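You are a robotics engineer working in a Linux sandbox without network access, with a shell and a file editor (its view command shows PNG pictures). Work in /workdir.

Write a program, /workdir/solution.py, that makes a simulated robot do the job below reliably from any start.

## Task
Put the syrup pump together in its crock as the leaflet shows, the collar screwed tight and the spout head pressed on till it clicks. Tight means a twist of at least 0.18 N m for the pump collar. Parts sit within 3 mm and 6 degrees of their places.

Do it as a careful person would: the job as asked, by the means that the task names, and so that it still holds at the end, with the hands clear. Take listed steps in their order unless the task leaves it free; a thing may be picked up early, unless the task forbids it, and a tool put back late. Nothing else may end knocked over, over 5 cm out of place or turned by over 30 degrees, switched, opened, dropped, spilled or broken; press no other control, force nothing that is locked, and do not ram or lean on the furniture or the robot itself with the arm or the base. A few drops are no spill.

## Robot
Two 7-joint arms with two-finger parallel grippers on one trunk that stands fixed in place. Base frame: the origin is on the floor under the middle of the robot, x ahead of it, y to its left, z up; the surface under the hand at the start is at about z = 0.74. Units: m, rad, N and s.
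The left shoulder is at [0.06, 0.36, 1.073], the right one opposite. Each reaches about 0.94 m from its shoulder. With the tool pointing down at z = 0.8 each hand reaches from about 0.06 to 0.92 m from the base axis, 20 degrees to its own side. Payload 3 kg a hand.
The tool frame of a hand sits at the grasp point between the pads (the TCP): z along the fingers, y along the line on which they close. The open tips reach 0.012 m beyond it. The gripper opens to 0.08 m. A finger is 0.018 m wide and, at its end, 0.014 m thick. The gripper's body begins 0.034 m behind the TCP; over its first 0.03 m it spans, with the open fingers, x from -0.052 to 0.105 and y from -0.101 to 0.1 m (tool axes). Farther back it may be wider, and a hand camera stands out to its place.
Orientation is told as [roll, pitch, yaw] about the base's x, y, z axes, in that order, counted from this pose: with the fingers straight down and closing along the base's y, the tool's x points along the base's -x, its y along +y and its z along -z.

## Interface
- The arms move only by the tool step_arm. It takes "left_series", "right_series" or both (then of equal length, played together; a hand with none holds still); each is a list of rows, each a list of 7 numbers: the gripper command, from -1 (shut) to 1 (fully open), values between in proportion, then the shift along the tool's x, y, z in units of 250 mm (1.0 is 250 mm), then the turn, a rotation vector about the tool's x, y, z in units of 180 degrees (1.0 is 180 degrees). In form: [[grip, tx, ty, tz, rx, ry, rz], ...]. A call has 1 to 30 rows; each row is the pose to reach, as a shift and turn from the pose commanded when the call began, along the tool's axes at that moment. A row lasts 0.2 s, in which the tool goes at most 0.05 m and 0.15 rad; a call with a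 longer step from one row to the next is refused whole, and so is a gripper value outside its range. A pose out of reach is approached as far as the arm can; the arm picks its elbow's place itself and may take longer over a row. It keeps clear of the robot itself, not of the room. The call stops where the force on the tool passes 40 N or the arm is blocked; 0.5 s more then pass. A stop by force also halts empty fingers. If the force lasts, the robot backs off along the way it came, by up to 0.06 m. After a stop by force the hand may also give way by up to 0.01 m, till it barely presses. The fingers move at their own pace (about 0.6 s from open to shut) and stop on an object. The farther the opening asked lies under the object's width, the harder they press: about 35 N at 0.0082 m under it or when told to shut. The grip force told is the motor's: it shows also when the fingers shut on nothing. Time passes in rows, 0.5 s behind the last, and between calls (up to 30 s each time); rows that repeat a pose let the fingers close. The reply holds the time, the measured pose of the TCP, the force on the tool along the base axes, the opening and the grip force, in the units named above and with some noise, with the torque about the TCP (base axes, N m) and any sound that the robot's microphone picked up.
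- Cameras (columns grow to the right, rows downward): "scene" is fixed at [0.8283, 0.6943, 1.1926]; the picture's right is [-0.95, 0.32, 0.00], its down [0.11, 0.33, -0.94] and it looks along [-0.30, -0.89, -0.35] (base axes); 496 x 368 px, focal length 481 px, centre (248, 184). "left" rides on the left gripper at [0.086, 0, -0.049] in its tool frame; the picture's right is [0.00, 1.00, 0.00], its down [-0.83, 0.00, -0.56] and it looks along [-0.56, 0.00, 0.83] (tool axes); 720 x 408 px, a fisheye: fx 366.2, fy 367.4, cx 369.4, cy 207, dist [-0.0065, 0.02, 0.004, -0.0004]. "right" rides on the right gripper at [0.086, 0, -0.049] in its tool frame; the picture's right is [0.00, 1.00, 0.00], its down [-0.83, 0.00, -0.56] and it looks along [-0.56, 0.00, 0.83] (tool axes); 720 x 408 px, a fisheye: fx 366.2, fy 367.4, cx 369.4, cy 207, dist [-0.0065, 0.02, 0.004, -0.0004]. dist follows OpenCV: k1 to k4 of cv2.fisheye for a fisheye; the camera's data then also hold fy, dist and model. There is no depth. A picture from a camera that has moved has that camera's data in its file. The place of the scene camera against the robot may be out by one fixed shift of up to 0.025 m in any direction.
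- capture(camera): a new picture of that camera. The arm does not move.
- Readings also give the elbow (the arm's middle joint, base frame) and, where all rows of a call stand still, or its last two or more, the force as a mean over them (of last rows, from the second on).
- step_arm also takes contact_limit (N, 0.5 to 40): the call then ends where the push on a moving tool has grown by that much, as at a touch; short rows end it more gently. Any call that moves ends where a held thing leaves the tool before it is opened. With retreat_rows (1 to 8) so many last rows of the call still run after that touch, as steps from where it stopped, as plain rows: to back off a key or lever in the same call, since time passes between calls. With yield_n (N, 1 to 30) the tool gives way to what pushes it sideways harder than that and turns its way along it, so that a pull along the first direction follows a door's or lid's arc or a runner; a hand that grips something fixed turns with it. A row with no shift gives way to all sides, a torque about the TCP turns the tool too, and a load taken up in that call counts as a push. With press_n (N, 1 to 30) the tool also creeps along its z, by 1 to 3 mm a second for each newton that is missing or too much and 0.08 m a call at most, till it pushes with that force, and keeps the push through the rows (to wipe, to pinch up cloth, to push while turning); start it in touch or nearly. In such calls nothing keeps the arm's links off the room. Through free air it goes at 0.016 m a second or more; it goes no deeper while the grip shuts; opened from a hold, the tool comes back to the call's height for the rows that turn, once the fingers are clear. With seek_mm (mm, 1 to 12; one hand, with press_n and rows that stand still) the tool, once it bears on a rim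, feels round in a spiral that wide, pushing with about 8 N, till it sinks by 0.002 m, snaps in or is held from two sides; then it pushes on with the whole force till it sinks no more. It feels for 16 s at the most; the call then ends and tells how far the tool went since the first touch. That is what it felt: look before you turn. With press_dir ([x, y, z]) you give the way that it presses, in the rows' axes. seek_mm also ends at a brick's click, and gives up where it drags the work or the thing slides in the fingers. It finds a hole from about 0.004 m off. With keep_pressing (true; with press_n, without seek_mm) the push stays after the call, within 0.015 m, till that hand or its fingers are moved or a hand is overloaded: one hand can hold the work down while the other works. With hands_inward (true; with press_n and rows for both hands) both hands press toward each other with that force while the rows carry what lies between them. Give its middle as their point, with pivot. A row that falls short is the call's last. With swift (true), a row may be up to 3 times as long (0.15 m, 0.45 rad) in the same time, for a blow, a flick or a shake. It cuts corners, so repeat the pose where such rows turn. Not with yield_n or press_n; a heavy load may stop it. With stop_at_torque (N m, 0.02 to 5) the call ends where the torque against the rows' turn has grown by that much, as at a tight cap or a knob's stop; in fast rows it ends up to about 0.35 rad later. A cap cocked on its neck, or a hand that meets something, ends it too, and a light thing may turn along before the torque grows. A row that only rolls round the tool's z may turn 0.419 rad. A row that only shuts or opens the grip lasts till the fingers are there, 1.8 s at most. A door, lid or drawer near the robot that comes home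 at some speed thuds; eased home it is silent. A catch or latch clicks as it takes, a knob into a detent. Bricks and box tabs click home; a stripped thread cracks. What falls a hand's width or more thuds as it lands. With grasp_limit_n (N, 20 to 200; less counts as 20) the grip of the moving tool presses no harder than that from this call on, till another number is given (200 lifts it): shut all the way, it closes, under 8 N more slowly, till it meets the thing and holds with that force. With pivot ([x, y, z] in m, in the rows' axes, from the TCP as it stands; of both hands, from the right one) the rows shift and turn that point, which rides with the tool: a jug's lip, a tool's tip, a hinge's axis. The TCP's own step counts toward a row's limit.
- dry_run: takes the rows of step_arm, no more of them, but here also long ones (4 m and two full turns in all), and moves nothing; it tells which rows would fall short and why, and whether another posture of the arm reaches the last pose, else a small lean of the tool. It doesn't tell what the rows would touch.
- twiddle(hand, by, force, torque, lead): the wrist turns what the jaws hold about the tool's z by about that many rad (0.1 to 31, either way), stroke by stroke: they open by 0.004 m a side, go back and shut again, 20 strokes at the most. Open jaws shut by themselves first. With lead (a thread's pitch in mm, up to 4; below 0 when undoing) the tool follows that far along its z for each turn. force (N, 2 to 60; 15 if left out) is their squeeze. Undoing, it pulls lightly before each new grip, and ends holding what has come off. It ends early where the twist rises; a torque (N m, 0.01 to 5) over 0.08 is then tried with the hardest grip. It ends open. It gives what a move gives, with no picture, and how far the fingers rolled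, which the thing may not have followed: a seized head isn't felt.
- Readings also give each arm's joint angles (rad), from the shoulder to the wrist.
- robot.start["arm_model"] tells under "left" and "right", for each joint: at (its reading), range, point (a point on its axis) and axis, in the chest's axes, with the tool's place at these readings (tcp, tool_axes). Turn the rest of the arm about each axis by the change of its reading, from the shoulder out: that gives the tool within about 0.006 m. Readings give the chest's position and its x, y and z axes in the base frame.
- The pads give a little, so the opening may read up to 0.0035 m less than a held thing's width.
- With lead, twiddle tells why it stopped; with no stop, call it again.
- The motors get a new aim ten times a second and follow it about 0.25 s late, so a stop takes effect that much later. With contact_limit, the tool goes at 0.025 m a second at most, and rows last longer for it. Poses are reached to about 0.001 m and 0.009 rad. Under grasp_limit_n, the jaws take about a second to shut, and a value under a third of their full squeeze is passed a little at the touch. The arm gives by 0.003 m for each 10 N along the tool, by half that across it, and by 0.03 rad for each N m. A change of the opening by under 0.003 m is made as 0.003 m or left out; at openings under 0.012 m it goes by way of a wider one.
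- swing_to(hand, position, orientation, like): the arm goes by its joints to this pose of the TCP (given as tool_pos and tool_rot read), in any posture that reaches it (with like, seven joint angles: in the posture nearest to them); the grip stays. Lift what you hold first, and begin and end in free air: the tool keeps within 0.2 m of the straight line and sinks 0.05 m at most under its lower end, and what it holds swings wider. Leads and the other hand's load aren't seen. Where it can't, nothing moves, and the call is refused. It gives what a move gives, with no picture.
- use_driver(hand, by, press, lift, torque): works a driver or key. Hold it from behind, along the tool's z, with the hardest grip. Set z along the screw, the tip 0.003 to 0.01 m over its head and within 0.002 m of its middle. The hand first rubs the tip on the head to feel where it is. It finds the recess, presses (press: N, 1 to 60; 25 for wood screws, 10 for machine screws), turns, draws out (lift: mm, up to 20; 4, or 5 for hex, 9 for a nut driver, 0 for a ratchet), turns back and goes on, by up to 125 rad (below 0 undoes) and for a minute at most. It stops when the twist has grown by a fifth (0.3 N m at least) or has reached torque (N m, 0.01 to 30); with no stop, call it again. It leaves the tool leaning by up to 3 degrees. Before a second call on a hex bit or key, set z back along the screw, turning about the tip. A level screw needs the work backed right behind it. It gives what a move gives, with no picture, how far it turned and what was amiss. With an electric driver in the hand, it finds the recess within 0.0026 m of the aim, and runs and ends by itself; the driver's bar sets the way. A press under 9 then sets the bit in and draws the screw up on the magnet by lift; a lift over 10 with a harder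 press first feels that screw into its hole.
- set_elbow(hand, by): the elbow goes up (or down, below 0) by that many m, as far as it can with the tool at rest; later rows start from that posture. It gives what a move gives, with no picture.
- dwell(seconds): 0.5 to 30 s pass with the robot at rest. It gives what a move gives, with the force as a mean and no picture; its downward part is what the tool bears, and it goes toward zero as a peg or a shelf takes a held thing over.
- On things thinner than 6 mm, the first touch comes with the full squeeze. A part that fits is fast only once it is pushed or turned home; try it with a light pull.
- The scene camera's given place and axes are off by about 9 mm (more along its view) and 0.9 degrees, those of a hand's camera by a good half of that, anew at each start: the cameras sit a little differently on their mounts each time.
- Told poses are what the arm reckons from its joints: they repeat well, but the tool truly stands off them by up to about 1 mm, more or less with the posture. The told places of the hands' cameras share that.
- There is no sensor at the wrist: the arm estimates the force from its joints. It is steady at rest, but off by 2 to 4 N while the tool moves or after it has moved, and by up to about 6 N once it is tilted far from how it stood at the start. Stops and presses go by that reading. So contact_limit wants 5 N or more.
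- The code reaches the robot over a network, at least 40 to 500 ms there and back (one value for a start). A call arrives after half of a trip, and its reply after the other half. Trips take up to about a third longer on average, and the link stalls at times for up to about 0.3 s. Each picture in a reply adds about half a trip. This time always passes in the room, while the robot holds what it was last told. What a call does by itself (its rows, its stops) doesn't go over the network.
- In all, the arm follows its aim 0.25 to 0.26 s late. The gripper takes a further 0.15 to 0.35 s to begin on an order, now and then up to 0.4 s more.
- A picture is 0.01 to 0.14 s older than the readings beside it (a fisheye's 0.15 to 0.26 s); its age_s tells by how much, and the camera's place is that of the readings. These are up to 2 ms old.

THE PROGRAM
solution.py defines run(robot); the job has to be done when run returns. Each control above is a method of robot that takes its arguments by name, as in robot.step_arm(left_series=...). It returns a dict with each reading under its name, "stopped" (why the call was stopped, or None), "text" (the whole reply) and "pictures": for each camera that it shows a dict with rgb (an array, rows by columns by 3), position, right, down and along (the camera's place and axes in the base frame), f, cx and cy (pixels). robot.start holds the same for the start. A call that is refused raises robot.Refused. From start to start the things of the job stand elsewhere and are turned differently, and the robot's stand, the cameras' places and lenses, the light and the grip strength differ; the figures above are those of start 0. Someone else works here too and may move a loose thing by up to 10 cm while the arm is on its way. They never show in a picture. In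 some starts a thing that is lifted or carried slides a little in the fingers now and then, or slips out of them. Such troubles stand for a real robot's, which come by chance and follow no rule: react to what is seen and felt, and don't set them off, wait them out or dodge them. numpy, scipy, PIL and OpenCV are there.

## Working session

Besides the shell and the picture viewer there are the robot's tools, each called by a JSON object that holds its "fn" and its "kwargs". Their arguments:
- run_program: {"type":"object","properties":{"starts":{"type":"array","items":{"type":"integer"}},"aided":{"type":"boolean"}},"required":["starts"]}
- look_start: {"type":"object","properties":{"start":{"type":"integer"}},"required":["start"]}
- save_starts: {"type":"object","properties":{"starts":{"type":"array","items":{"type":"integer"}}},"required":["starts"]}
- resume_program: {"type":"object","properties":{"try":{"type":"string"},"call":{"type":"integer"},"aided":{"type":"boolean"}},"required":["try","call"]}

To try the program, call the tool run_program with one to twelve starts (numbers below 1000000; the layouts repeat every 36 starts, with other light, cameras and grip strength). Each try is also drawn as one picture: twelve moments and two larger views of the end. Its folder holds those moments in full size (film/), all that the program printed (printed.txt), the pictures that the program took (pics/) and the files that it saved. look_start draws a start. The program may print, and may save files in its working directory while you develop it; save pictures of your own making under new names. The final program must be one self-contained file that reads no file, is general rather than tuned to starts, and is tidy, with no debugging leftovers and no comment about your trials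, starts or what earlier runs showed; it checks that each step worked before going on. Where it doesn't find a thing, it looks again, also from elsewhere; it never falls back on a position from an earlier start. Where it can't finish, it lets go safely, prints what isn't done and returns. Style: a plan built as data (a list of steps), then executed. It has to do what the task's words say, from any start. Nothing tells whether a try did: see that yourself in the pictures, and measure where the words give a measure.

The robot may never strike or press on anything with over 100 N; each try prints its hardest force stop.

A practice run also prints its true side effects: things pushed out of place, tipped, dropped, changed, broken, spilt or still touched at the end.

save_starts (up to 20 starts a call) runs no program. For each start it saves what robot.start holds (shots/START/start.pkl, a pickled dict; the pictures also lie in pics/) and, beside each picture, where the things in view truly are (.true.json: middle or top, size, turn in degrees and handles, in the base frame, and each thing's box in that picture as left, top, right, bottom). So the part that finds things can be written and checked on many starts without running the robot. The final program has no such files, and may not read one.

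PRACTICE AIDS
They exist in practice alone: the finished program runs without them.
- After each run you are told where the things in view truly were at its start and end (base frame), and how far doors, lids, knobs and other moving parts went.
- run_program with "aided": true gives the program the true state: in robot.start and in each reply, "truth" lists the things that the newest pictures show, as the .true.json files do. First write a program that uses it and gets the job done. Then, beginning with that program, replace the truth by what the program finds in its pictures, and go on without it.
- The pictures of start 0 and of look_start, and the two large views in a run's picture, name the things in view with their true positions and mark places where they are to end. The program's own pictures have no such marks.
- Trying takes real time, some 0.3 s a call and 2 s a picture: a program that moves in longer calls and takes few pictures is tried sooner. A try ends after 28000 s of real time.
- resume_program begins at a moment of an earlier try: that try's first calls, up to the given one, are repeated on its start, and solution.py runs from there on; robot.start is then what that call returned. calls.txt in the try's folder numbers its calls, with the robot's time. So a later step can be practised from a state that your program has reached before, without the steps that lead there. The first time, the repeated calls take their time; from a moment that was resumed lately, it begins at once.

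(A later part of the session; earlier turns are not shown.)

```bash
cd /workdir; cat src/00_head.py src/05_frames.py src/10_arm.py src/20_space.py src/50_parts.py src/60_plan.py
```

```text
"""Assembles the syrup pump in its crock, in the order that the leaflet shows."""
from copy import copy
from dataclasses import dataclass, replace
from functools import cached_property, lru_cache

import cv2
import numpy as np
from numpy.linalg import inv, norm
from scipy import ndimage
from scipy.spatial import Delaunay, cKDTree
from scipy.spatial.transform import Rotation

UP = np.array([0.0, 0.0, 1.0])
TABLE_Z = 0.74


class Trouble(Exception):
    """Something didn't go as planned."""


class Lost(Trouble):
    """A thing is not to be seen."""
# ---------------------------------------------------------------- frames


def frame_of(shift=(0, 0, 0), turn=(0, 0, 0)):
    """A frame is a 4 x 4 matrix; turn is a rotation vector."""
    frame = np.eye(4)
    frame[:3, :3] = cv2.Rodrigues(np.array(turn, float))[0]
    frame[:3, 3] = shift
    return frame


def frame_with(origin, axes):
    return frame_of(origin, Rotation.from_matrix(np.transpose(axes)).as_rotvec())


def hand_frame(point, yaw=0.0, pitch=0.0, roll=0.0):
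    """The tool frame at a point. Without angles the fingers point down and the camera is on the near side."""
    return frame_with(point, Rotation.from_euler("xyz", [roll, pitch, yaw]).apply(np.diag([-1.0, 1.0, -1.0])))


def raised(frame, by):
    return frame_of(by * UP) @ frame


def carry(frame, points):
    return points @ frame[:3, :3].T + frame[:3, 3]


def difference(start, end):
    """The shift, in base axes, and the turn, in the start's axes, that lead from one frame to the other."""
    return end[:3, 3] - start[:3, 3], Rotation.from_matrix(start[:3, :3].T @ end[:3, :3]).as_rotvec()


def line(start, end, step):
    """Up to 30 frames, about step apart, that lead straight from one frame to the other."""
    shift, turn = difference(start, end)
    count = int(min(30, np.ceil(max(norm(shift) / step, norm(turn) / 0.12, 1))))
    return np.array([frame_of(share * shift) @ start @ frame_of(turn=share * turn) for share in np.arange(1, count + 1) / count])


def unit(vectors):
    return vectors / (norm(vectors, axis=-1, keepdims=True) + 1e-12)


def wrap(angle):
    return (angle + np.pi) % (2 * np.pi) - np.pi


def bearing(vector):
    return np.arctan2(vector[1], vector[0])


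def ramp(values, zero, one):
    return np.clip((values - zero) / (one - zero), 0, 1)
# ---------------------------------------------------------------- arms

TRAVEL_Z = 1.10
PARKED = np.array([0.38, 0.5, TRAVEL_Z + 0.02])  # for the left hand
STRAIGHT_ELBOW = 0.45
EASY_POSTURE = (0.0, 0.3, 0.0, 1.6, 0.0, 1.3, 0.0)
TOUCH = 6.0
FELL_SHORT = "it fell short"
SLIPPED = "left the tool"


class Chain:
    """An arm's joints. The third is kept at zero, which keeps the elbow up."""

    def __init__(self, model, chest):
        self.at = np.array(model["at"])
        self.low, self.high = np.array(model["range"]).T
        self.low[3] = STRAIGHT_ELBOW
        self.points = carry(chest, np.array(model["point"]))
        self.axes = unit(np.array(model["axis"])) @ chest[:3, :3].T
        self.outward = np.sign(self.points[0, 1])
        self.tool = chest @ frame_with(model["tcp"], model["tool_axes"])

    def place(self, angles):
        """For each row of angles: the joints' points, their axes, and the tool frame."""
        moved, joint = np.tile(np.eye(4), (2, len(angles), 1, 1))
        points, axes = [], []
        for point, axis, turns in zip(self.points, self.axes, (angles - self.at).T):
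            points.append(moved[:, :3, :3] @ point + moved[:, :3, 3])
            axes.append(moved[:, :3, :3] @ axis)
            joint[:, :3, :3] = Rotation.from_rotvec(turns[:, None] * axis).as_matrix()
            joint[:, :3, 3] = point - joint[:, :3, :3] @ point
            moved = moved @ joint
        return np.stack(points, 1), np.stack(axes, 1), moved @ self.tool

    def forearm(self, angles):
        """For each row of angles: the corners of the forearm's middle line, which bends round the wrist's inner side."""
        points, axes, _ = self.place(angles)
        wrist = points[:, 5]
        knuckle = points[:, 6] + axes[:, 6] * ((wrist - points[:, 6]) * axes[:, 6]).sum(1, keepdims=True)
        bend, root = wrist - 0.076 * self.outward * axes[:, 5], wrist + 0.25 * self.outward * axes[:, 4]
        return np.stack([knuckle, wrist, bend, root, points[:, 3]], 1)

    def solve(self, frames, like=EASY_POSTURE):
        """For each tool frame: the joint angles, and how far the tightest of them is from its end (-1 if out of reach)."""
        angles = np.broadcast_to(like, (len(frames), 7)) * [1, 1, 0, 1, 1, 1, 0]
        for _ in range(16):
            points, axes, tool = self.place(angles)
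            miss = np.hstack([frames[:, :3, 3] - tool[:, :3, 3], 0.3 * (frames[:, :3, 2] - tool[:, :3, 2])])
            slopes = np.dstack([np.cross(axes, tool[:, None, :3, 3] - points), 0.3 * np.cross(axes, tool[:, None, :3, 2])])
            slopes[:, [2, 6]] = 0
            change = np.linalg.solve(slopes @ slopes.transpose(0, 2, 1) + 1e-4 * np.eye(7), slopes @ miss[..., None])[..., 0]
            angles = np.clip(angles + 0.5 * change / np.maximum(np.abs(change).max(1, keepdims=True), 0.5), self.low, self.high)
        now, wanted = tool[:, :3, 0], frames[:, :3, 0]
        roll = np.arctan2((np.cross(now, wanted) * axes[:, 6]).sum(1), (now * wanted).sum(1))
        middle = (self.low[6] + self.high[6]) / 2
        angles[:, 6] = middle + wrap(roll - middle)
        slack = np.minimum(angles - self.low, self.high - angles).min(1)
        return angles, np.where(norm(miss, axis=1) < 0.001, slack, -1.0)


class Link:
    """Calls the robot and keeps its newest readings."""

    def __init__(self, robot):
        self.robot = robot
        self.readings = dict(robot.start)

    def call(self, control, **arguments):
        reply = getattr(self.robot, control)(**arguments)
        self.readings.update(reply)
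        return reply


class Arm:
    """Moves one hand to tool frames given in the base frame."""

    def __init__(self, link, side):
        self.link, self.side = link, side
        chest = frame_with(link.readings["chest position"], link.readings["chest axes"])
        self.chain = Chain(link.readings["arm_model"][side], chest)
        self.shoulder, self.outward = self.chain.points[0], self.chain.outward
        self.grip = 1.0
        self.mount = np.eye(4)  # where the camera truly sits, from where it is told to

    def read(self, name):
        return np.array(self.link.readings[f"{self.side}_{name}"], float)

    @property
    def frame(self):
        return hand_frame(self.read("tool_pos"), *self.read("tool_rot")[::-1])

    @property
    def opening(self):
        return float(self.read("opening"))

    def play(self, steps, **options):
        """Plays shifts and turns along the tool's axes, one pair a row."""
        rows = [[self.grip, *map(float, np.divide(shift, 0.25)), *map(float, np.divide(turn, np.pi))] for shift, turn in steps]
        return self.link.call("step_arm", **{f"{self.side}_series": rows}, **options)

    def hold(self, rows=2, **options):
        return self.play([(np.zeros(3), np.zeros(3))] * rows, **options)

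    def jaws(self, width, rows=2, **options):
        self.grip = float(np.clip(width / 0.04 - 1, -1, 1))
        return self.hold(rows, **options)

    def visit(self, frames, **options):
        """Goes through the frames, one a row. Returns why it didn't get to the last, or None."""
        start = self.frame
        moves = [difference(start, frame) for frame in frames]
        stopped = self.play([(shift @ start[:3, :3], turn) for shift, turn in moves], **options)["stopped"]
        shift, turn = difference(self.frame, frames[-1])
        return stopped or (FELL_SHORT if norm(shift) > 0.008 or norm(turn) > 0.06 else None)

    def move(self, goal, step=0.01, **options):
        return self.visit(line(self.frame, goal, step), **options)

    def check(self, stopped):
        if stopped:
            raise Trouble(f"the {self.side} arm stopped: {stopped}")

    def follow(self, frames):
        for first in range(0, len(frames), 30):
            part = frames[first:first + 30]
            stopped = self.visit(part)
            self.check(self.move(part[-1]) if stopped == FELL_SHORT else stopped)

    def go(self, goal, step=0.01):
        """Goes straight to the goal, by default so slowly that a bump stays well under 100 N."""
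        self.follow(line(self.frame, goal, step))

    def creep(self, goal):
        """Goes to a goal nearby with care; friction in the joints makes the repeats necessary."""
        for _ in range(3):
            self.go(goal)
            if norm(difference(self.frame, goal)[0]) < 0.0003:
                break

    def feel(self, goal, near=0.002, force=TOUCH):
        """Goes toward the goal till it is that near or something is in the way, and returns how far is left."""
        left, progress = norm(difference(self.frame, goal)[0]), np.inf
        while left > near and progress > 0.0025:
            shift = difference(self.frame, goal)[0]
            stopped = self.move(frame_of(shift * (min(0.06 / left, 1) - 1)) @ goal, step=0.002, contact_limit=force)
            self.check(SLIPPED in (stopped or "") and stopped)
            progress = left - norm(difference(self.frame, goal)[0])
            left -= progress
        return left

    def reach(self, goal):
        """Feels its way to the goal, and settles there."""
        if self.feel(goal) > 0.003:
            raise Trouble(f"something is in the {self.side} hand's way")
        self.creep(goal)

    def press(self, force, rows=8):
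        return self.hold(rows, press_n=force, press_dir=(-UP @ self.frame[:3, :3]).tolist())

    def let_go(self, width):
        self.move(raised(self.frame, 0.001))
        self.jaws(width, 3)
        self.move(self.frame @ frame_of(-0.015 * UP), step=0.005)
        self.go(raised(self.frame, 0.045))

    def nearest_in_reach(self, frame, like=EASY_POSTURE):
        """The frame, shifted toward the shoulder or away from it as far as it has to be, and the joint angles for it."""
        inward = unit((self.shoulder - frame[:3, 3]) * [1, 1, 0])
        frames = np.array([frame_of(by * inward) @ frame for by in sorted(0.01 * np.arange(-12, 40), key=abs)])
        angles, slack = self.chain.solve(frames, like)
        best = np.minimum(slack, 0.35).argmax()
        return frames[best], angles[best]

    def overhead(self, frame, like):
        return self.nearest_in_reach(raised(frame, max(TRAVEL_Z - frame[2, 3], 0)), like)

    def rise(self):
        if self.frame[2, 3] < TRAVEL_Z - 0.03:
            self.go(self.overhead(self.frame, self.read("joint angles"))[0], step=0.035)

    def arc(self, start, end, like):
        """Tool frames, one a row, and their forearms, on a level way along which the joints turn evenly."""
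        now = self.read("joint angles")
        first, last = self.chain.solve(start[None], now)[0][0], self.chain.solve(end[None], like)[0][0]
        first[6] = now[6] + wrap(first[6] - now[6])
        angles = np.linspace(first, last, 300)
        frames = self.chain.place(angles)[2]
        frames[:, 2, 3] = np.linspace(start[2, 3], end[2, 3], len(frames))
        frames[-1] = end
        moves = [difference(*pair) for pair in zip(frames, frames[1:])]
        time = np.cumsum([0] + [max(norm(shift) / 0.04, norm(turn) / 0.12) for shift, turn in moves])
        rows = np.minimum(np.searchsorted(time, np.linspace(0, time[-1], int(time[-1]) + 2)[1:]), len(frames) - 1)
        rows[-1] = len(frames) - 1
        return frames[rows], self.chain.forearm(angles[rows])

    def swing(self, goal, like=EASY_POSTURE):
        """Rises, and swings over the things on the table till it is over the goal."""
        self.rise()
        above, angles = self.overhead(goal, like)
        roll_pitch_yaw = Rotation.from_matrix(above[:3, :3] @ hand_frame(np.zeros(3))[:3, :3]).as_euler("xyz")
        try:
            self.check(self.link.call("swing_to", hand=self.side, position=above[:3, 3].tolist(),
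                                      orientation=roll_pitch_yaw.tolist(), like=angles.tolist())["stopped"])
        except self.link.robot.Refused:
            note("swing refused")
            self.follow(self.arc(self.frame, above, angles)[0])

    def park(self):
        place = PARKED * [1, self.outward, 1]
        if norm(self.frame[:3, 3] - place) > 0.03:
            self.swing(hand_frame(place))

    def clear_of_other(self, points):
        """Whether the hand can work at these points while the other one is parked."""
        return norm(points[..., :2] - PARKED[:2] * [1, -self.outward], axis=-1) > 0.32

    def facing(self, point):
        """The yaw at which the wrist is near the middle of its range when the hand is over the point."""
        return bearing(point - self.shoulder) - 0.5 * self.outward
# ---------------------------------------------------------------- room for the hand

# The hand without its fingers, as boxes in the tool frame: (x0, x1, y0, y1, z0, z1).
HAND_BOXES = [
    (-0.020, 0.020, -0.090, 0.090, -0.112, -0.034),  # body
    (-0.016, 0.016, -0.103, 0.103, -0.112, -0.038),  # its ends
    (-0.052, -0.020, -0.014, 0.014, -0.090, -0.041),  # box on its back
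    (0.074, 0.099, -0.014, 0.014, -0.084, -0.049),  # camera
    (0.050, 0.110, -0.014, 0.014, -0.092, -0.064),  # its rear and its stalk
    (0.020, 0.050, -0.007, 0.007, -0.102, -0.079),
    (-0.046, 0.046, -0.046, 0.046, -0.280, -0.100),  # wrist
    (-0.028, 0.028, -0.096, 0.096, -0.155, -0.110),  # its handle, on either side
]
LENS = np.array([0.086, 0.0, -0.049])
ARM_RADIUS = 0.054
GRAZING, HITTING = 1.8, 20.0  # on the scale of crowding


def hand_boxes(opening):
    half = opening / 2
    fingers = [(-0.009, 0.009, half, half + 0.015, -0.008, 0.012), (-0.011, 0.011, half + 0.004, half + 0.027, -0.034, -0.008)]
    fingers += [(x0, x1, -y1, -y0, z0, z1) for x0, x1, y0, y1, z0, z1 in fingers]
    return np.array(HAND_BOXES + fingers).reshape(-1, 3, 2)


def headroom(frames, boxes):
    """How far the lowest of these boxes of the hand is over the table."""
    return frames[..., 2, 3] + (boxes * frames[..., None, 2, :3, None]).min(-1).sum(-1).min(-1) - TABLE_Z


def hand_gaps(frame, opening, points):
    """Each point's distance from the hand; below zero inside it."""
    boxes, local = hand_boxes(opening), carry(inv(frame), points)
    result = np.ones(len(points))
    near = (np.abs(local[:, :2]) < 0.14).all(1) & (local[:, 2] < 0.04)
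    outside = np.maximum(boxes[:, :, 0] - local[near, None], local[near, None] - boxes[:, :, 1])
    result[near] = (norm(np.maximum(outside, 0), axis=2) + np.minimum(outside.max(2), 0)).min(1)
    return result


def gaps(frame, forearm, opening, points):
    """Each point's distance from hand and forearm."""
    result = hand_gaps(frame, opening, points)
    high = points[:, 2] > forearm[:, 2].min() - ARM_RADIUS - 0.03
    limbs, offsets = np.diff(forearm, axis=0), points[high, None] - forearm[:-1]
    along = np.clip((offsets * limbs).sum(2) / (limbs ** 2).sum(1), 0, 1)
    result[high] = np.minimum(result[high], norm(offsets - along[..., None] * limbs, axis=2).min(1) - ARM_RADIUS)
    return result


def columns(points):
    """The points, thinned, with the room under them filled: the hand comes from above."""
    filled = np.vstack([points - depth * UP for depth in np.arange(0, 0.3, 0.03)])
    filled = filled[filled[:, 2] > TABLE_Z + 0.002]
    return filled[np.unique((filled / [0.004, 0.004, 0.008]).astype(int), axis=0, return_index=True)[1]]


def crowding(frame, forearm, opening, solid, clutter, margin=0.0):
    """Zero with room to spare; it grows fast as the arm comes close to something and into it.

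    Solid points are exact; clutter has some stray points, so it counts by their number.
    """
    least = min(gaps(frame, forearm, opening, solid).min(initial=1), headroom(frame, hand_boxes(opening)[:len(HAND_BOXES)]))
    near = np.maximum(gaps(frame, forearm, opening, clutter) - margin, -0.002)
    return 2.5 * np.exp((margin - least) / 0.003) + 0.3 * np.exp(-near / 0.003).sum()
# ---------------------------------------------------------------- the things of the job


def tinted(hue, spread, least, most=1.5):
    """Rates each pixel from 0 to 1: how near it is to this hue, with a saturation from least to most."""
    def rate(view):
        hues, saturations, _ = cv2.split(view.colours)
        off = np.abs((hues - hue + 180) % 360 - 180)
        return ramp(off, 2 * spread, spread) * ramp(saturations, 0.6 * least, least) * ramp(saturations, most + 0.1, most)
    return rate


def dark(most):
    """Rates each pixel from 0 to 1: how near it is to a grey no lighter than most."""
    def rate(view):
        _, saturations, values = cv2.split(view.colours)
        return ramp(values, most + 0.15, most) * ramp(saturations * values, 0.09, 0.05)
    return rate


def colourless(view):
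    return ramp(view.colours[..., 1], 0.25, 0.15)


def glittering(view):
    """Rates each pixel from 0 to 1: how grey the picture is around it, and how busy in all directions."""
    _, saturations, values = cv2.split(view.colours)
    along_x, along_y = slopes_of(np.log(values + 0.1))
    xx, yy, xy, tint, light = (cv2.GaussianBlur(image, (0, 0), 2) for image in (
        along_x ** 2, along_y ** 2, along_x * along_y, saturations * values, values))
    busy = np.sqrt(np.maximum((xx + yy) / 2 - np.hypot((xx - yy) / 2, xy), 0))
    return ramp(busy, 0.012, 0.04) * ramp(tint, 0.12, 0.07) * ramp(light, 0.25, 0.4)


@lru_cache(32)
def rated(view, colour):
    return colour(view) * view.open


@dataclass(frozen=True)
class Kind:
    name: str
    solids: tuple
    colour: object = colourless  # rates the pixels of a view
    spot: tuple = ()  # the level discs or rings where that colour shows: inner radius, outer radius, heights
    falls: tuple = ()  # how else it may come to rest: its turn about its axis and its tilt, in degrees
    stands: tuple = (0.0,)  # how far over the table it may stand
    vague: float = 0.008  # how far off the first guess at its place may be
    perches: tuple = ()  # how far over the table it may come to lie on other things
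    plain: bool = False  # its outside is as grey as shadows are, and only its mouth has the colour


POST = 0.016  # the height at which the seal waits on its post
CROCK = Kind("crock", (Lathe((0, 0), (51, 0), (56, 6), (56, 102), (52, 110), (23.4, 120), (23.4, 138), (21.25, 138),
                             (21.25, 135), (17, 135), (17, 113), (0, 113), creases=(4, 7, 9)),),
             tinted(42, 7, 0.18, 0.45), (0.028, 0.052, 0.112), vague=0.03)
SEAL = Kind("neck seal", (Lathe((16.2, 0), (20.4, 0), (20.4, 5.7), (16.2, 5.7), (16.2, 0), creases=(2, 3)),),
            tinted(4, 6, 0.4), (0.0165, 0.0205, 0.004), ((0, 25), (0, 55), (0, 90)), (0.0, POST),
            perches=(0.04, 0.065, 0.09, 0.115))
BARREL = Kind("barrel", (Lathe((0, 0), (5.5, 0), (5.5, 13), (15, 17), (16, 22), (16, 108), (22.5, 108), (22.5, 111), (21.5, 112),
                               (14.5, 112), (13.3, 110.7), (13.3, 40), (0, 40), creases=(8, 10)),),
              dark(0.25), (0, 0.012, 0.111), ((0, 85.7),), vague=0.016, plain=True)
BALL = Kind("ball", (Sphere(8),), tinted(223, 10, 0.4), (0, 0.007, 0.008))
SPRING = Kind("spring", (Lathe((0, 0), (11.7, 1), (11.7, 49), (0, 50)),), glittering, (0, 0.010, 0.012, 0.027, 0.042), ((0, 90),))
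PLUNGER = Kind("plunger", (Lathe((0, 0), (12.5, 0), (12.5, 14), (5.9, 14), (5.9, 66.5), (4, 67), (4, 78), (3, 79), (0, 79), creases=(2,)),),
               tinted(44, 6, 0.6), (0, 0.006, 0.015, 0.04, 0.065), ((0, 97.5),))
COLLAR = Kind("collar", (Lathe((24, 0), (27.5, 0), (27.5, 23.6), (6.5, 23.6), (6.5, 20), (24, 20), (24, 0), creases=(2, 3)),),
              dark(0.5), (0.008, 0.027, 0.02), ((0, 90), (0, 180)))
RING = Kind("portion ring", (Lathe((7, 0), (13, 0), (13, 14.7), (7, 14.7), (7, 0), creases=(2, 3)),),
            tinted(127, 10, 0.3), (0.007, 0.013, 0.012), ((0, 90),))
SPOUT = Kind("spout head", (Lathe((0, 1), (4.4, 1), (4.4, 0), (16, 0), (16, 26), (18, 26.5), (14.8, 31), (0, 31), creases=(2, 6)),
                            Lathe((0, 17), (4, 18), (4, 62), (0, 65), seat=frame_of((0, 0, 0.019), (0, np.pi / 2, 0))),
                            Lathe((0, 0), (3.6, 2), (3.6, 14), (0, 17), seat=frame_of((0.063, 0, 0.019), (0, 2.45, 0)))),
             tinted(19, 6, 0.28), (0, 0.017, 0.025), ((77, 85.7), (-77, 85.7), (0, 180)))

# The stands that the parts dry on. The block's origin is under its high end, the rest's under the seal's post.
BLOCK = Kind("block", (Box(-0.03, 0.03, 0.03, 0.05), Box(0.03, 0.14, 0.03, 0.018)))
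REST = Kind("rest", (Box(-0.092, -0.032, 0.025, 0.015), Box(-0.032, 0.028, 0.025, 0.005), Lathe((19, 0), (19, 16))))
# ---------------------------------------------------------------- the plan


@dataclass(frozen=True)
class Step:
    """How one part is fitted. Heights and widths are in m."""
    kind: Kind
    finish: str  # "set down", "centre", "push home", "drop in", "screw tight", "click on", "lay aside" or "tip up"
    tips: float  # the fingertips' height over the part's foot
    gape: float  # the jaws' opening around the part
    widths: tuple  # the least and the most that they are open when they hold it
    seat: float = 0.0  # the part's foot over the crock's, when it is home
    short: float = 0.001  # how far over its seat the part is when the hand has lowered it
    guide: Kind = CROCK  # the thing on whose axis it goes
    squeeze: float = 40.0  # in N
    push: float = TOUCH  # in N, the most with which it is lowered


PLAN = [
    Step(SEAL, "centre", tips=0.0006, gape=0.058, widths=(0.014, 0.024), seat=0.135, short=0.0024, squeeze=20.0),
    Step(BARREL, "push home", tips=0.1035, gape=0.066, widths=(0.041, 0.047), seat=0.0335, short=0.0015, push=15.0),
    Step(BALL, "drop in", tips=0.0025, gape=0.032, widths=(0.011, 0.018), seat=0.055, short=0.091, guide=BARREL),
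    Step(SPRING, "drop in", tips=0.038, gape=0.042, widths=(0.02, 0.026), seat=0.06, short=0.05, guide=BARREL),
    Step(PLUNGER, "set down", tips=0.046, gape=0.036, widths=(0.009, 0.014), seat=0.11, guide=BARREL),
    Step(COLLAR, "screw tight", tips=0.0175, gape=0.076, widths=(0.05, 0.057), seat=0.1274, short=0.009),
    Step(RING, "set down", tips=0.003, gape=0.044, widths=(0.022, 0.028), seat=0.151, short=0.0),
    Step(SPOUT, "click on", tips=0.0105, gape=0.056, widths=(0.03, 0.038), seat=0.177, short=0.0087),
]

# The jaws can't get hold of the seal round its post. It is tipped up there, taken by its wall and laid flat on the table first.
TIP_UP = Step(SEAL, "tip up", tips=0.0003, gape=0.0, widths=())
BY_WALL = Step(SEAL, "lay aside", tips=0.0006, gape=0.02, widths=(0.002, 0.01), squeeze=20.0)
ACROSS = Step(SEAL, "lay aside", tips=0.0006, gape=0.058, widths=(0.003, 0.024), squeeze=20.0)

# Where the crock or the block leaves the hand no room at a part, it is slid this far aside, once at the most.
SLIDE = 0.037
SLIDE_BLOCK = Step(BLOCK, "lay aside", tips=0.032, gape=0.08, widths=(0.055, 0.064))
SLIDE_BY_NECK = Step(CROCK, "lay aside", tips=0.125, gape=0.076, widths=(0.042, 0.05))
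SLIDE_BY_COLLAR = Step(CROCK, "lay aside", tips=0.1455, gape=0.076, widths=(0.05, 0.057))
```

```bash
cd /workdir; cat src/65_grasp.py src/70_scene.py
```

```text
# ---------------------------------------------------------------- choosing a grasp

SPINS = np.array([frame_of(turn=angle * UP) for angle in np.arange(48) * np.pi / 24])
EITHER_WAY = np.array([0, np.pi])
HOVER = 0.09


@dataclass
class Ways:
    """The ways to move a part: from any of its starts, with any of the grips, to any of the ends."""
    step: Step
    starts: np.ndarray  # frames of the part that all look alike
    grips: np.ndarray  # tool frames in the part's frame
    ends: np.ndarray
    costs: object = 0.0  # of the grips


def leans(step):
    return np.array([-0.2, -0.1, 0.0]) if step.kind is SEAL else np.arange(-9, 12) * 0.1


def grips(step, spins=(0.0,)):
    """Tool frames in the part's frame, for each spin about its axis and each lean about the jaws' line."""
    return np.array([hand_frame((step.tips + 0.012 * np.cos(lean) + 0.009 * abs(np.sin(lean))) * UP, spin, lean)
                     for spin in spins for lean in leans(step)])


def alike(step, body):
    return body.frame[None] if step.kind is SPOUT else body.frame @ SPINS


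def ways_upright(step, body, ends):
    """The ways to stand a part up that stands or lies on its side."""
    if body.tilt > TOPPLED:
        level = body.frame @ grips(step, bearing(body.frame[2]) + EITHER_WAY)
        level, lifts = level[level[:, 2, 2] < -0.4], np.arange(0, 0.011, 0.002)
        held = np.vstack([inv(body.frame) @ raised(level, lift) for lift in lifts])
        return Ways(step, body.frame[None], held, ends, np.repeat(150 * lifts, len(level)))
    if step.kind is SPOUT:  # its tube shows best when it points to the camera
        spins = np.add.outer(EITHER_WAY, np.linspace(-0.65, 0.65, 11)).ravel()
        costs = np.repeat(np.sin(spins) ** 2 + 0.3 * (np.cos(spins) > 0), len(leans(step)))
        return Ways(step, body.frame[None], grips(step, spins), ends, costs)
    return Ways(step, body.frame @ SPINS, grips(step), ends)


def ways_from_above(step, body, points, directions, ends, costs):
    """The ways to move a part without tipping it; the jaws close on one of the points, across its level direction."""
    frames = np.vstack([frame_of(point) @ grips(step, bearing(direction) + EITHER_WAY) for point, direction in zip(points, directions)])
    return Ways(step, body.frame[None], inv(body.frame) @ frames, ends, np.repeat(costs + np.zeros(len(points)), len(frames) // len(points)))


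def at_spot(spot, *bodies, gap=0.001):
    return np.vstack([frame_of((*spot[:2], gap)) @ SPINS @ grounded(body).frame for body in bodies])


def ways_for_seal(step, seal, seat, spot):
    outward = circle(16) @ (seal.frame @ frame_of(turn=bearing(seal.frame[2]) * UP))[:3, :3].T
    walls = seal.middle + 0.0183 * outward - 0.00285 * UP
    low = seal.middle[2] < TABLE_Z + 0.01
    costs = 1500 * (walls[:, 2].max() - walls[:, 2]) + 5 * low
    ways = [ways_from_above(BY_WALL, seal, walls, np.cross(seal.frame[:3, 2], outward), at_spot(spot, seal), costs)]
    if low and seal.tilt < TOPPLED:
        ways.append(replace(ways_upright(ACROSS, seal, at_spot(spot, seal.at(np.eye(4)))), costs=3.0))
    if low and seal.tilt < 0.02:
        ways.append(ways_upright(step, seal, raised(seat, step.short) @ SPINS))
    return ways


def ways_to_fit(step, body, seat, spot):
    """The ways to bring a part to its seat or, if it can't go there as it is, to lay it down better at the spot."""
    kind, aside = step.kind, replace(step, finish="lay aside")
    if kind is SEAL:
        return ways_for_seal(step, body, seat, spot)
    if body.tilt > UPSIDE_DOWN:
        lying = [fallen(kind, fall) for fall in kind.falls if fall[1] < 180]
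        spins = np.add.outer([-bearing(pose.frame[2]) for pose in lying], EITHER_WAY).ravel()
        held = frame_of(0.012 * UP, (np.pi, 0, 0)) @ grips(replace(step, tips=0.0), spins)
        ways = [Ways(aside, alike(step, body), held, at_spot(spot, *lying, gap=0.002))]
    elif body.tilt > TOPPLED and kind is SPOUT:
        ways = [ways_upright(replace(aside, tips=-0.004), body, at_spot(spot, body.at(np.eye(4)), gap=0.0055))]
    else:
        ways = [ways_upright(step, body, alike(step, body.at(raised(seat, step.short))))]
    if body.tilt > TOPPLED:
        as_it_lies = replace(aside, tips=max(-0.007, TABLE_Z + 0.0015 - body.middle[2]), widths=(0.008, step.widths[1]))
        ways.append(ways_from_above(as_it_lies, body, [body.middle], [body.frame[:3, 0 if kind is SPOUT else 2]], at_spot(spot, body), 7.0))
    return ways


class Approaches:
    """A table of tool frames that an arm might come down to, and how awkward each is."""

    def __init__(self, arm, step, frames, obstacles):
        self.frames, self.opening = frames, step.gape
        flat, shape = frames.reshape(-1, 4, 4), frames.shape[:2]
        angles, slack = arm.chain.solve(flat)
        slack = np.minimum(slack, arm.chain.solve(raised(flat, HOVER), angles)[1] + 0.05)
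        lean = np.arccos(np.clip(-flat[:, 2, 2], -1, 1))
        strain = 2 * ramp(slack, 0.5, 0.15) ** 2 + 0.5 * norm(flat[:, :2, 3] - arm.shoulder[:2], axis=1) + 0.2 * np.abs(angles[:, 4])
        strain += (lean + lean ** 2) * {SEAL: 6.0, COLLAR: 1.2, SPOUT: 1.2}.get(step.kind, 0.4)
        possible = (slack > 0.15) & (headroom(flat, hand_boxes(step.gape)) > 0.0005) & arm.clear_of_other(flat[:, :3, 3])
        self.strain = np.where(possible, strain, np.inf).reshape(shape)
        self.angles, self.forearms = angles.reshape(*shape, 7), arm.chain.forearm(angles).reshape(*shape, -1, 3)
        self.obstacles = [points[norm(points[:, :2] - flat[0, :2, 3], axis=1) < 0.4] for points in obstacles]

    def crowding(self, index):
        return crowding(self.frames[index], self.forearms[index], self.opening, *self.obstacles)


def cheapest(costs, extra):
    """The index with the least sum of its cost and extra(index), which is slow to work out; and that sum."""
    best, least = None, np.inf
    for index in zip(*np.unravel_index(np.argsort(costs, axis=None), costs.shape)):
        if costs[index] >= least:
            break
        total = costs[index] + extra(index)
        if total < least:
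            best, least = index, total
    return best, least


def ways_to_tip_up(seal, arms, obstacles):
    """The ways to stroke the seal's rim with slanting fingertips, each at the cost of then gripping the wall across from there."""
    starts = seal.frame @ SPINS[::2]
    walls = starts[:, None] @ frame_of((0.008, 0, 0.008)) @ grips(BY_WALL, np.pi / 2 + EITHER_WAY)
    tables = [Approaches(arm, BY_WALL, walls, obstacles) for arm in arms]
    costs = [[min(cheapest(table.strain[side], lambda grip: table.crowding((side, *grip)))[1] for table in tables)]
             for side in range(len(starts))]
    stroke_ends = [hand_frame((-0.0272, 0, TIP_UP.tips), yaw, lean) @ frame_of(-0.012 * UP) for yaw, lean in ((0, -0.44), (np.pi, 0.44))]
    return Ways(TIP_UP, starts, np.array(stroke_ends), starts, np.minimum(costs, HITTING))


@dataclass
class Grasp:
    cost: float
    crowding: float  # of the hand where it takes the part
    step: Step
    arm: Arm
    start: np.ndarray  # the part's frame before and after the move
    end: np.ndarray
    held: np.ndarray  # the part's frame in the tool frame
    taking_posture: np.ndarray
    putting_posture: np.ndarray


def best_grasp(arm, ways, obstacles, failed):
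    """The arm's least awkward way to move the part, unlike the tool frames that failed; None if it has none."""
    step = ways.step
    surface = Body(step.kind.solids, np.eye(4)).surface()
    clear = np.array([hand_gaps(grip, step.gape, surface).min() > 0.002 for grip in ways.grips], bool) | (step is TIP_UP)
    take, put = (Approaches(arm, step, frames[:, None] @ ways.grips, obstacles) for frames in (ways.starts, ways.ends))
    costs = take.strain + np.where(clear, ways.costs, np.inf)
    for frame in failed:
        costs = costs + 4 * ramp(norm((take.frames - frame) * [1, 1, 1, 20], axis=(2, 3)), 0.8, 0.2)

    @lru_cache(None)
    def best_put(grip):
        return cheapest(put.strain[:, grip], lambda end: put.crowding((*end, grip)))

    least = put.strain.min(0)
    taking, cost = cheapest(costs + least, lambda index: take.crowding(index) + best_put(index[1])[1] - least[index[1]])
    if taking is None:
        return None
    (start, grip), (end,) = taking, best_put(taking[1])[0]
    return Grasp(cost, take.crowding(taking), step, arm, ways.starts[start], ways.ends[end], inv(ways.grips[grip]),
                 take.angles[taking], put.angles[end, grip])
# ---------------------------------------------------------------- keeping track of the table

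# Where the hands look from: x, y and pitch. A sweep counts from the crock, with y toward the arm's own side.
FIRST_LOOKS = [(0.56, 0.2, 0.5), (0.56, -0.2, 0.5), (0.4, -0.4, 0.4), (0.4, 0.4, 0.4), (0.4, 0.05, 0.2), (0.7, 0.05, 0.3)]
SWEEP = [(-0.22, 0.22, 0.4), (-0.06, 0.22, 0.45), (0.1, 0.22, 0.1), (0.1, 0.04, 0.1), (-0.06, 0.04, 0.45), (-0.22, 0.04, 0.4)]
WIDE_SWEEP = [(-0.3, 0.12, 0.55), (-0.3, 0.4, 0.5), (-0.1, 0.45, 0.3), (0.15, 0.4, 0.1), (0.25, 0.15, 0.0), (0.0, 0.12, 0.3)]


class Scene:
    """Looks through the hands' cameras, and keeps what they have shown."""

    def __init__(self, link):
        self.link = link
        self.arms = Arm(link, "left"), Arm(link, "right")
        self.crock = Body(CROCK.solids, np.eye(4))  # with the parts fitted so far; its x axis points to the label
        self.fitted = {CROCK: np.eye(4)}  # their frames in the crock's, by kind
        self.loose = {}  # the parts that wait, by kind
        self.stands = {}
        self.clutter = self.on_table = np.zeros((0, 3))

    def others(self, kind):
        return [body for other, body in {CROCK: self.crock, **self.loose}.items() if other is not kind]

    def solid_points(self, kind=None):
        bodies = self.others(kind) + [body for stand, body in self.stands.items() if stand is not kind]
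        return np.vstack([body.surface() for body in bodies])

    def obstacles(self, kind=None):
        """The solid points and the clutter that a hand has to avoid when it fetches this kind."""
        return columns(self.solid_points(kind)), columns(self.clutter)

    def supposing(self, kind, body):
        """The scene as it would be with the crock or a stand in another place."""
        scene = copy(self)
        scene.crock, scene.stands = (body, self.stands) if kind is CROCK else (self.crock, {**self.stands, kind: body})
        return scene

    def seat(self, step):
        return self.crock.frame @ frame_of((*self.fitted[step.guide][:2, 3], step.seat))

    def join(self, kind, body):
        """Adds a fitted part to the crock. Its top shows best, so it is taken to reach straight down from there."""
        self.fitted[kind] = frame_of(carry(inv(self.crock.frame), body.top) - norm(body.top - body.foot) * UP)
        self.crock = self.crock.joined(body.at(self.crock.frame @ self.fitted[kind]))

    def take_off(self, kind):
        """Undoes the last join."""
        del self.fitted[kind]
        self.crock = Body(self.crock.solids[:-len(kind.solids)], self.crock.frame)

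    def free_spot(self, kind):
        """A point on the table, amid the things, with room for the hand and not far from this part."""
        points = np.vstack(self.obstacles(kind))
        spots = Patch(self.crock.foot, 0.3, 0.01).points.reshape(-1, 3)
        spots = spots[Delaunay(self.on_table[:, :2]).find_simplex(spots[:, :2]) >= 0]
        room = [cKDTree(points[points[:, 2] > TABLE_Z + height, :2]).query(spots[:, :2])[0] - wanted
                for height, wanted in ((0, 0.075), (0.035, 0.125))]
        way = norm(spots - self.loose[kind].foot, axis=1) + norm(spots - self.crock.foot, axis=1) + 10 * ramp(spots[:, 0], 0.65, 1.65)
        return spots[(np.minimum(room, 0).sum(0) - 0.05 * way).argmax()]

    def choose(self, options, obstacles, failed=()):
        """The least awkward grasp of either arm, among a list of ways."""
        grasps = [best_grasp(arm, ways, obstacles, failed) for ways in options for arm in self.arms]
        return min(filter(None, grasps), key=lambda grasp: grasp.cost, default=None)

    def grasp_for(self, step, failed):
        part, obstacles = self.loose[step.kind], self.obstacles(step.kind)
        if step.kind is SEAL and on_post(part):
            return self.choose([ways_to_tip_up(part, self.arms, obstacles)], obstacles, failed)
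        return self.choose(ways_to_fit(step, part, self.seat(step), self.free_spot(step.kind)), obstacles, failed)

    def ways_to_make_room(self, kind):
        """The short slides of the crock or the block that end in the clear, each with the scene that it would leave."""
        body = {CROCK: self.crock, **self.stands}[kind]
        step = SLIDE_BLOCK if kind is BLOCK else replace(SLIDE_BY_COLLAR if COLLAR in self.fitted else SLIDE_BY_NECK,
                                                         kind=replace(CROCK, solids=body.solids))
        directions = [body.frame[:3, 0]] if kind is BLOCK else circle(12)[:6]
        around = cKDTree(np.vstack(self.obstacles(kind))[:, :2])
        for shift in SLIDE * circle(8):
            end = body.at(frame_of(shift) @ body.frame)
            if around.query(end.surface()[:, :2])[0].min() > 0.008:
                yield ways_from_above(step, body, [body.foot] * len(directions), directions, end.frame[None], 0.0), self.supposing(kind, end)

    def nearest_arm(self, point):
        return min(self.arms, key=lambda arm: norm(arm.shoulder - point))

    def swing(self, arm, frame, like=EASY_POSTURE):
        for other in self.arms:
            if other is not arm:
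                other.park()
        arm.swing(frame, like)

    def carry_over(self, arm, load, goal, like):
        """Carries a load, given as points in the tool frame, to over the goal, as low as the things on the way allow."""
        obstacles = self.obstacles()
        things = cKDTree(np.vstack(obstacles))
        lowest = max(goal[2, 3], arm.frame[2, 3])
        for z in np.arange(lowest, max(lowest, TRAVEL_Z) + 0.03, 0.03):
            start, end = (raised(frame, z - frame[2, 3]) for frame in (arm.frame, goal))
            start, end = arm.nearest_in_reach(start, arm.read("joint angles"))[0], arm.nearest_in_reach(end, like)[0]
            frames, forearms = arm.arc(start, end, like)
            if (things.query(np.vstack([carry(frame, load) for frame in (start, *frames)]))[0].min() > 0.012
                    and all(crowding(*row, 0.08, *obstacles, margin=0.015) < 1 for row in zip(frames[:-1], forearms))):
                break
        note("carry", z, goal[2, 3], len(frames))
        arm.follow(np.vstack([line(arm.frame, start, 0.035), frames]))

    def look(self, arm):
        self.link.call("dwell", seconds=0.5)
        return View(self.link.call("capture", camera=arm.side)["pictures"][arm.side], arm)

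    def look_from(self, arm, frame):
        """A view from this tool frame, or from as near to it as there is reach and room."""
        frame, angles = arm.nearest_in_reach(frame)
        forearm, obstacles = arm.chain.forearm(angles[None])[0], self.obstacles()
        while frame[2, 3] < TRAVEL_Z and crowding(frame, forearm, 0.08, *obstacles, margin=0.005) > 1:
            frame, forearm = raised(frame, 0.01), forearm + 0.01 * UP
        frame = arm.nearest_in_reach(frame)[0]
        self.swing(arm, frame)
        stopped = frame[2, 3] < TRAVEL_Z - 0.005 and arm.move(frame)
        arm.check(stopped != FELL_SHORT and stopped)
        return self.look(arm)

    def look_round(self, point, turns):
        arm = self.nearest_arm(point)
        return [self.look_from(arm, hand_frame(point, arm.facing(point) + turn)) for turn in turns]

    def look_into_crock(self):
        arm = self.nearest_arm(self.crock.foot)
        tipped = [hand_frame(np.zeros(3), arm.facing(self.crock.foot) + turn, 0.35) for turn in (0, 1, -1, 2, -2)]
        frames = np.array([frame_of(self.crock.foot + 0.31 * UP - carry(frame, LENS)) @ frame for frame in tipped])
        return self.look_from(arm, frames[np.minimum(arm.chain.solve(frames)[1], 0.36).argmax()])

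    def sweep(self, arm, places=SWEEP):
        x, y, _ = self.crock.foot
        return [self.look_from(arm, hand_frame((max(x + ahead, 0.3), y + aside * arm.outward, TRAVEL_Z - 0.02), pitch=pitch))
                for ahead, aside, pitch in places]

    def find_crock(self):
        views = []
        for x, y, pitch in FIRST_LOOKS:
            views.append(self.look_from(self.arms[y < 0], hand_frame((x, y, TRAVEL_Z), pitch=pitch)))
            for rating, body in search(views, CROCK, Patch((0.6, 0), 0.55, 0.004))[:1] if len(views) > 1 else []:
                note("first look", rating, body.foot)
                if rating > 0.3:
                    self.crock = self.crock.at(frame_of(body.foot - self.crock.foot) @ self.crock.frame)
                    return
        raise Lost("the crock is not to be seen")

    def track_crock(self, views, within, others=()):
        crock = settle(views, CROCK, self.crock, within, others)
        match = outline_match(views, crock, others)
        note("crock", match, (crock.foot - self.crock.foot) * 1e3, truth=(CROCK, crock))
        if match < 0.3:
            raise Trouble("the crock is not where it was")
        self.crock = crock

    def read_label(self):
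        """Looks at the crock from its label's side, and measures where the label faces."""
        front = self.crock.frame[:3, 0]
        spot = self.crock.foot + 0.13 * front + 0.32 * UP
        arm = min(self.arms, key=lambda arm: (not arm.clear_of_other(spot), abs(wrap(bearing(-front) - arm.facing(spot)))))
        views = [self.look_from(arm, hand_frame(spot, bearing(-front)))]
        self.track_crock(views, 0.008)
        angle, clear = label_bearing(views, self.crock)
        self.crock = self.crock.at(frame_of(self.crock.foot, angle * UP))
        note("label", np.degrees(angle), clear, truth=(CROCK, self.crock))
        if clear < 0.3:
            raise Trouble("the crock's label is not to be seen")

    def calibrate(self, arm):
        """Works out how the arm's camera sits, from views of the crock all round; returns the views."""
        views, (x, y, _) = self.sweep(arm), self.crock.foot
        for z, turn in ((1.07, -1.9), (1.07, 0), (1.07, 1.9), (0.93, 1.9), (0.93, 0), (0.93, -1.9)):
            views.append(self.look_from(arm, hand_frame((x, y, z), arm.facing(self.crock.foot) + turn)))

        def arrange(numbers):
            arm.mount = frame_of(numbers[2:5], numbers[5:])
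            return self.crock.moved((*numbers[:2], 0))

        crock, share = fit_edges(views, arrange, np.repeat([0.0033, 0.0013, 0.0027], (2, 3, 3)), (24, 16, 10, 6, 4, 2, 2))
        note("calibrated", arm.side, share, crock.foot)
        if share < 0.45:
            raise Trouble(f"the {arm.side} camera's views of the crock don't agree")
        self.crock = crock
        return views

    def survey(self, kinds, views):
        """Finds the crock, those of these kinds that stand upright, and whatever else is on the table."""
        self.track_crock(best_views(views, self.crock, ()), 0.012)
        self.crock = self.crock.at(frame_of(self.crock.foot, label_bearing(views, self.crock)[0] * UP))
        self.loose = {}
        for kind in kinds:
            for rating, body in search(views, kind, Patch(self.crock.foot, 0.46, 0.002), (self.crock,))[:1]:
                note("found", kind.name, rating, body.foot, truth=(kind, body))
                if rating > 0.3:
                    self.loose[kind] = body
        bodies = self.others(None)
        self.on_table = np.vstack([self.on_table, *(body.surface() for body in bodies)])
        points = standing_points([view.without(bodies) for view in views], Patch(self.crock.foot, 0.48, 0.0025))
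        for stand, body in stands_among(points, self.crock.foot, self.loose.get(SEAL)).items():
            if stand not in self.stands or norm(body.foot - self.stands[stand].foot) > 0.025:  # the first survey is the most exact
                self.stands[stand] = body
        self.clutter = np.vstack([self.clutter[self.clutter[:, 2] > TABLE_Z + 0.12], clutter_among(points, self.solid_points())])

    def examine(self, kind, point):
        """Looks for a part from close by, however it may lie, and notes it if it is near this point."""
        self.loose.pop(kind, None)
        views, others = self.look_round(np.append(point[:2], max(TABLE_Z + 0.15, point[2] + 0.1)), (2.2, 0.75, -0.75, -2.2)), self.others(kind)
        bodies = [body for _, body in search(views, kind, Patch(point, 0.08, 0.002), others, or_fallen=True)[:4]]
        if kind is SEAL:
            bodies = [fit_seal(views, body, others) for body in bodies[:2]]
        rating, body = max(((likeness(views, kind, body, others), body) for body in bodies), key=lambda entry: entry[0], default=(0, None))
        note("examined", kind.name, rating, *([body.middle, np.degrees(body.tilt)] if body else []), truth=(kind, None))
        if rating > 0.42:
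            self.loose[kind] = body
            self.clutter = self.clutter[cKDTree(body.surface()[:, :2]).query(self.clutter[:, :2])[0] > 0.012]
        return kind in self.loose

    def track_down(self, kind, views):
        """Searches the views for a part that may have fallen, and examines the likeliest places."""
        self.loose.pop(kind, None)
        places = []
        for rating, body in search(views, kind, Patch(self.crock.foot, 0.48, 0.002), self.others(kind), or_fallen=True):
            fresh = all(norm(body.middle - place) > 0.05 for place in places)
            if rating > 0.12 and fresh and len(places) < 4 and norm(body.middle - self.crock.foot) < 0.48:
                places.append(body.middle)
                note("candidate", kind.name, rating, body.middle, np.degrees(body.tilt), truth=(kind, None))
        return any(self.examine(kind, place) for place in places)

    def lies_below(self, arm, kind):
        """Whether a part of this kind stands on the table under the hand."""
        found = search([self.look(arm)], replace(kind, stands=(0.0,)), Patch(arm.frame[:3, 3], 0.07, 0.002), self.others(kind))
        note("below", [round(r, 2) for r, _ in found], truth=(kind, found[0][1] if found else None))
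        return any(rating > 0.2 for rating, _ in found)

    def confirm(self, arm, kind):
        """Looks at a waiting part from the hand that is over it, and returns its frame."""
        views, others = [self.look(arm)], self.others(kind)
        body = settle(views, kind, self.loose[kind], 0.005, others)
        match = outline_match(views, body, others)
        note("confirm", kind.name, match, body.foot, truth=(kind, body))
        if match < 0.28:
            raise Trouble(f"the {kind.name} is not where it was")
        self.loose[kind] = body
        return body.frame

    def on_seat(self, step):
        """Looks the part's seat over, and returns the part as it sits there, or None."""
        kind, part = step.kind, Body(step.kind.solids, self.seat(step))
        if step.finish == "drop in":
            view = self.look_into_crock()
            self.track_crock([view], 0.008)
            barrel = Body(BARREL.solids, self.crock.frame @ self.fitted[BARREL])
            part = part.at(self.seat(step))
            note("inside", kind.name, blue_patches(view, barrel), outline_match([view], part, (barrel,)), truth=(kind, part))
            return part if (blue_patches(view, barrel) > 1.15 if kind is BALL else outline_match([view], part, (barrel,)) > 0.18) else None
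        views = self.look_round(part.top + 0.055 * UP, (0.8, -0.8))
        self.track_crock(views, 0.008, (part,))
        part = part.at(raised(self.seat(step), 0.005))
        part = turned_to_colour(views, part) if kind is SPOUT else part
        part = tipped_to_colour(views, part) if kind is SEAL else slide_to_edges(views, part, [UP], 0.008, (self.crock,))
        part = fit_pose(views, kind, part, (self.crock,), free=True)
        rating = likeness(views, kind, part, (self.crock,))
        if kind is BARREL:  # the bare neck has much the same outline as its flange
            rating *= colour_share(views, colourless, part.top + 0.0185 * circle(40)) > 0.6
        note("on seat", kind.name, rating, (part.top - part.at(self.seat(step)).top) * 1e3, np.degrees(difference(self.seat(step), part.frame)[1]), truth=(kind, part))
        return part if rating > 0.3 else None
```

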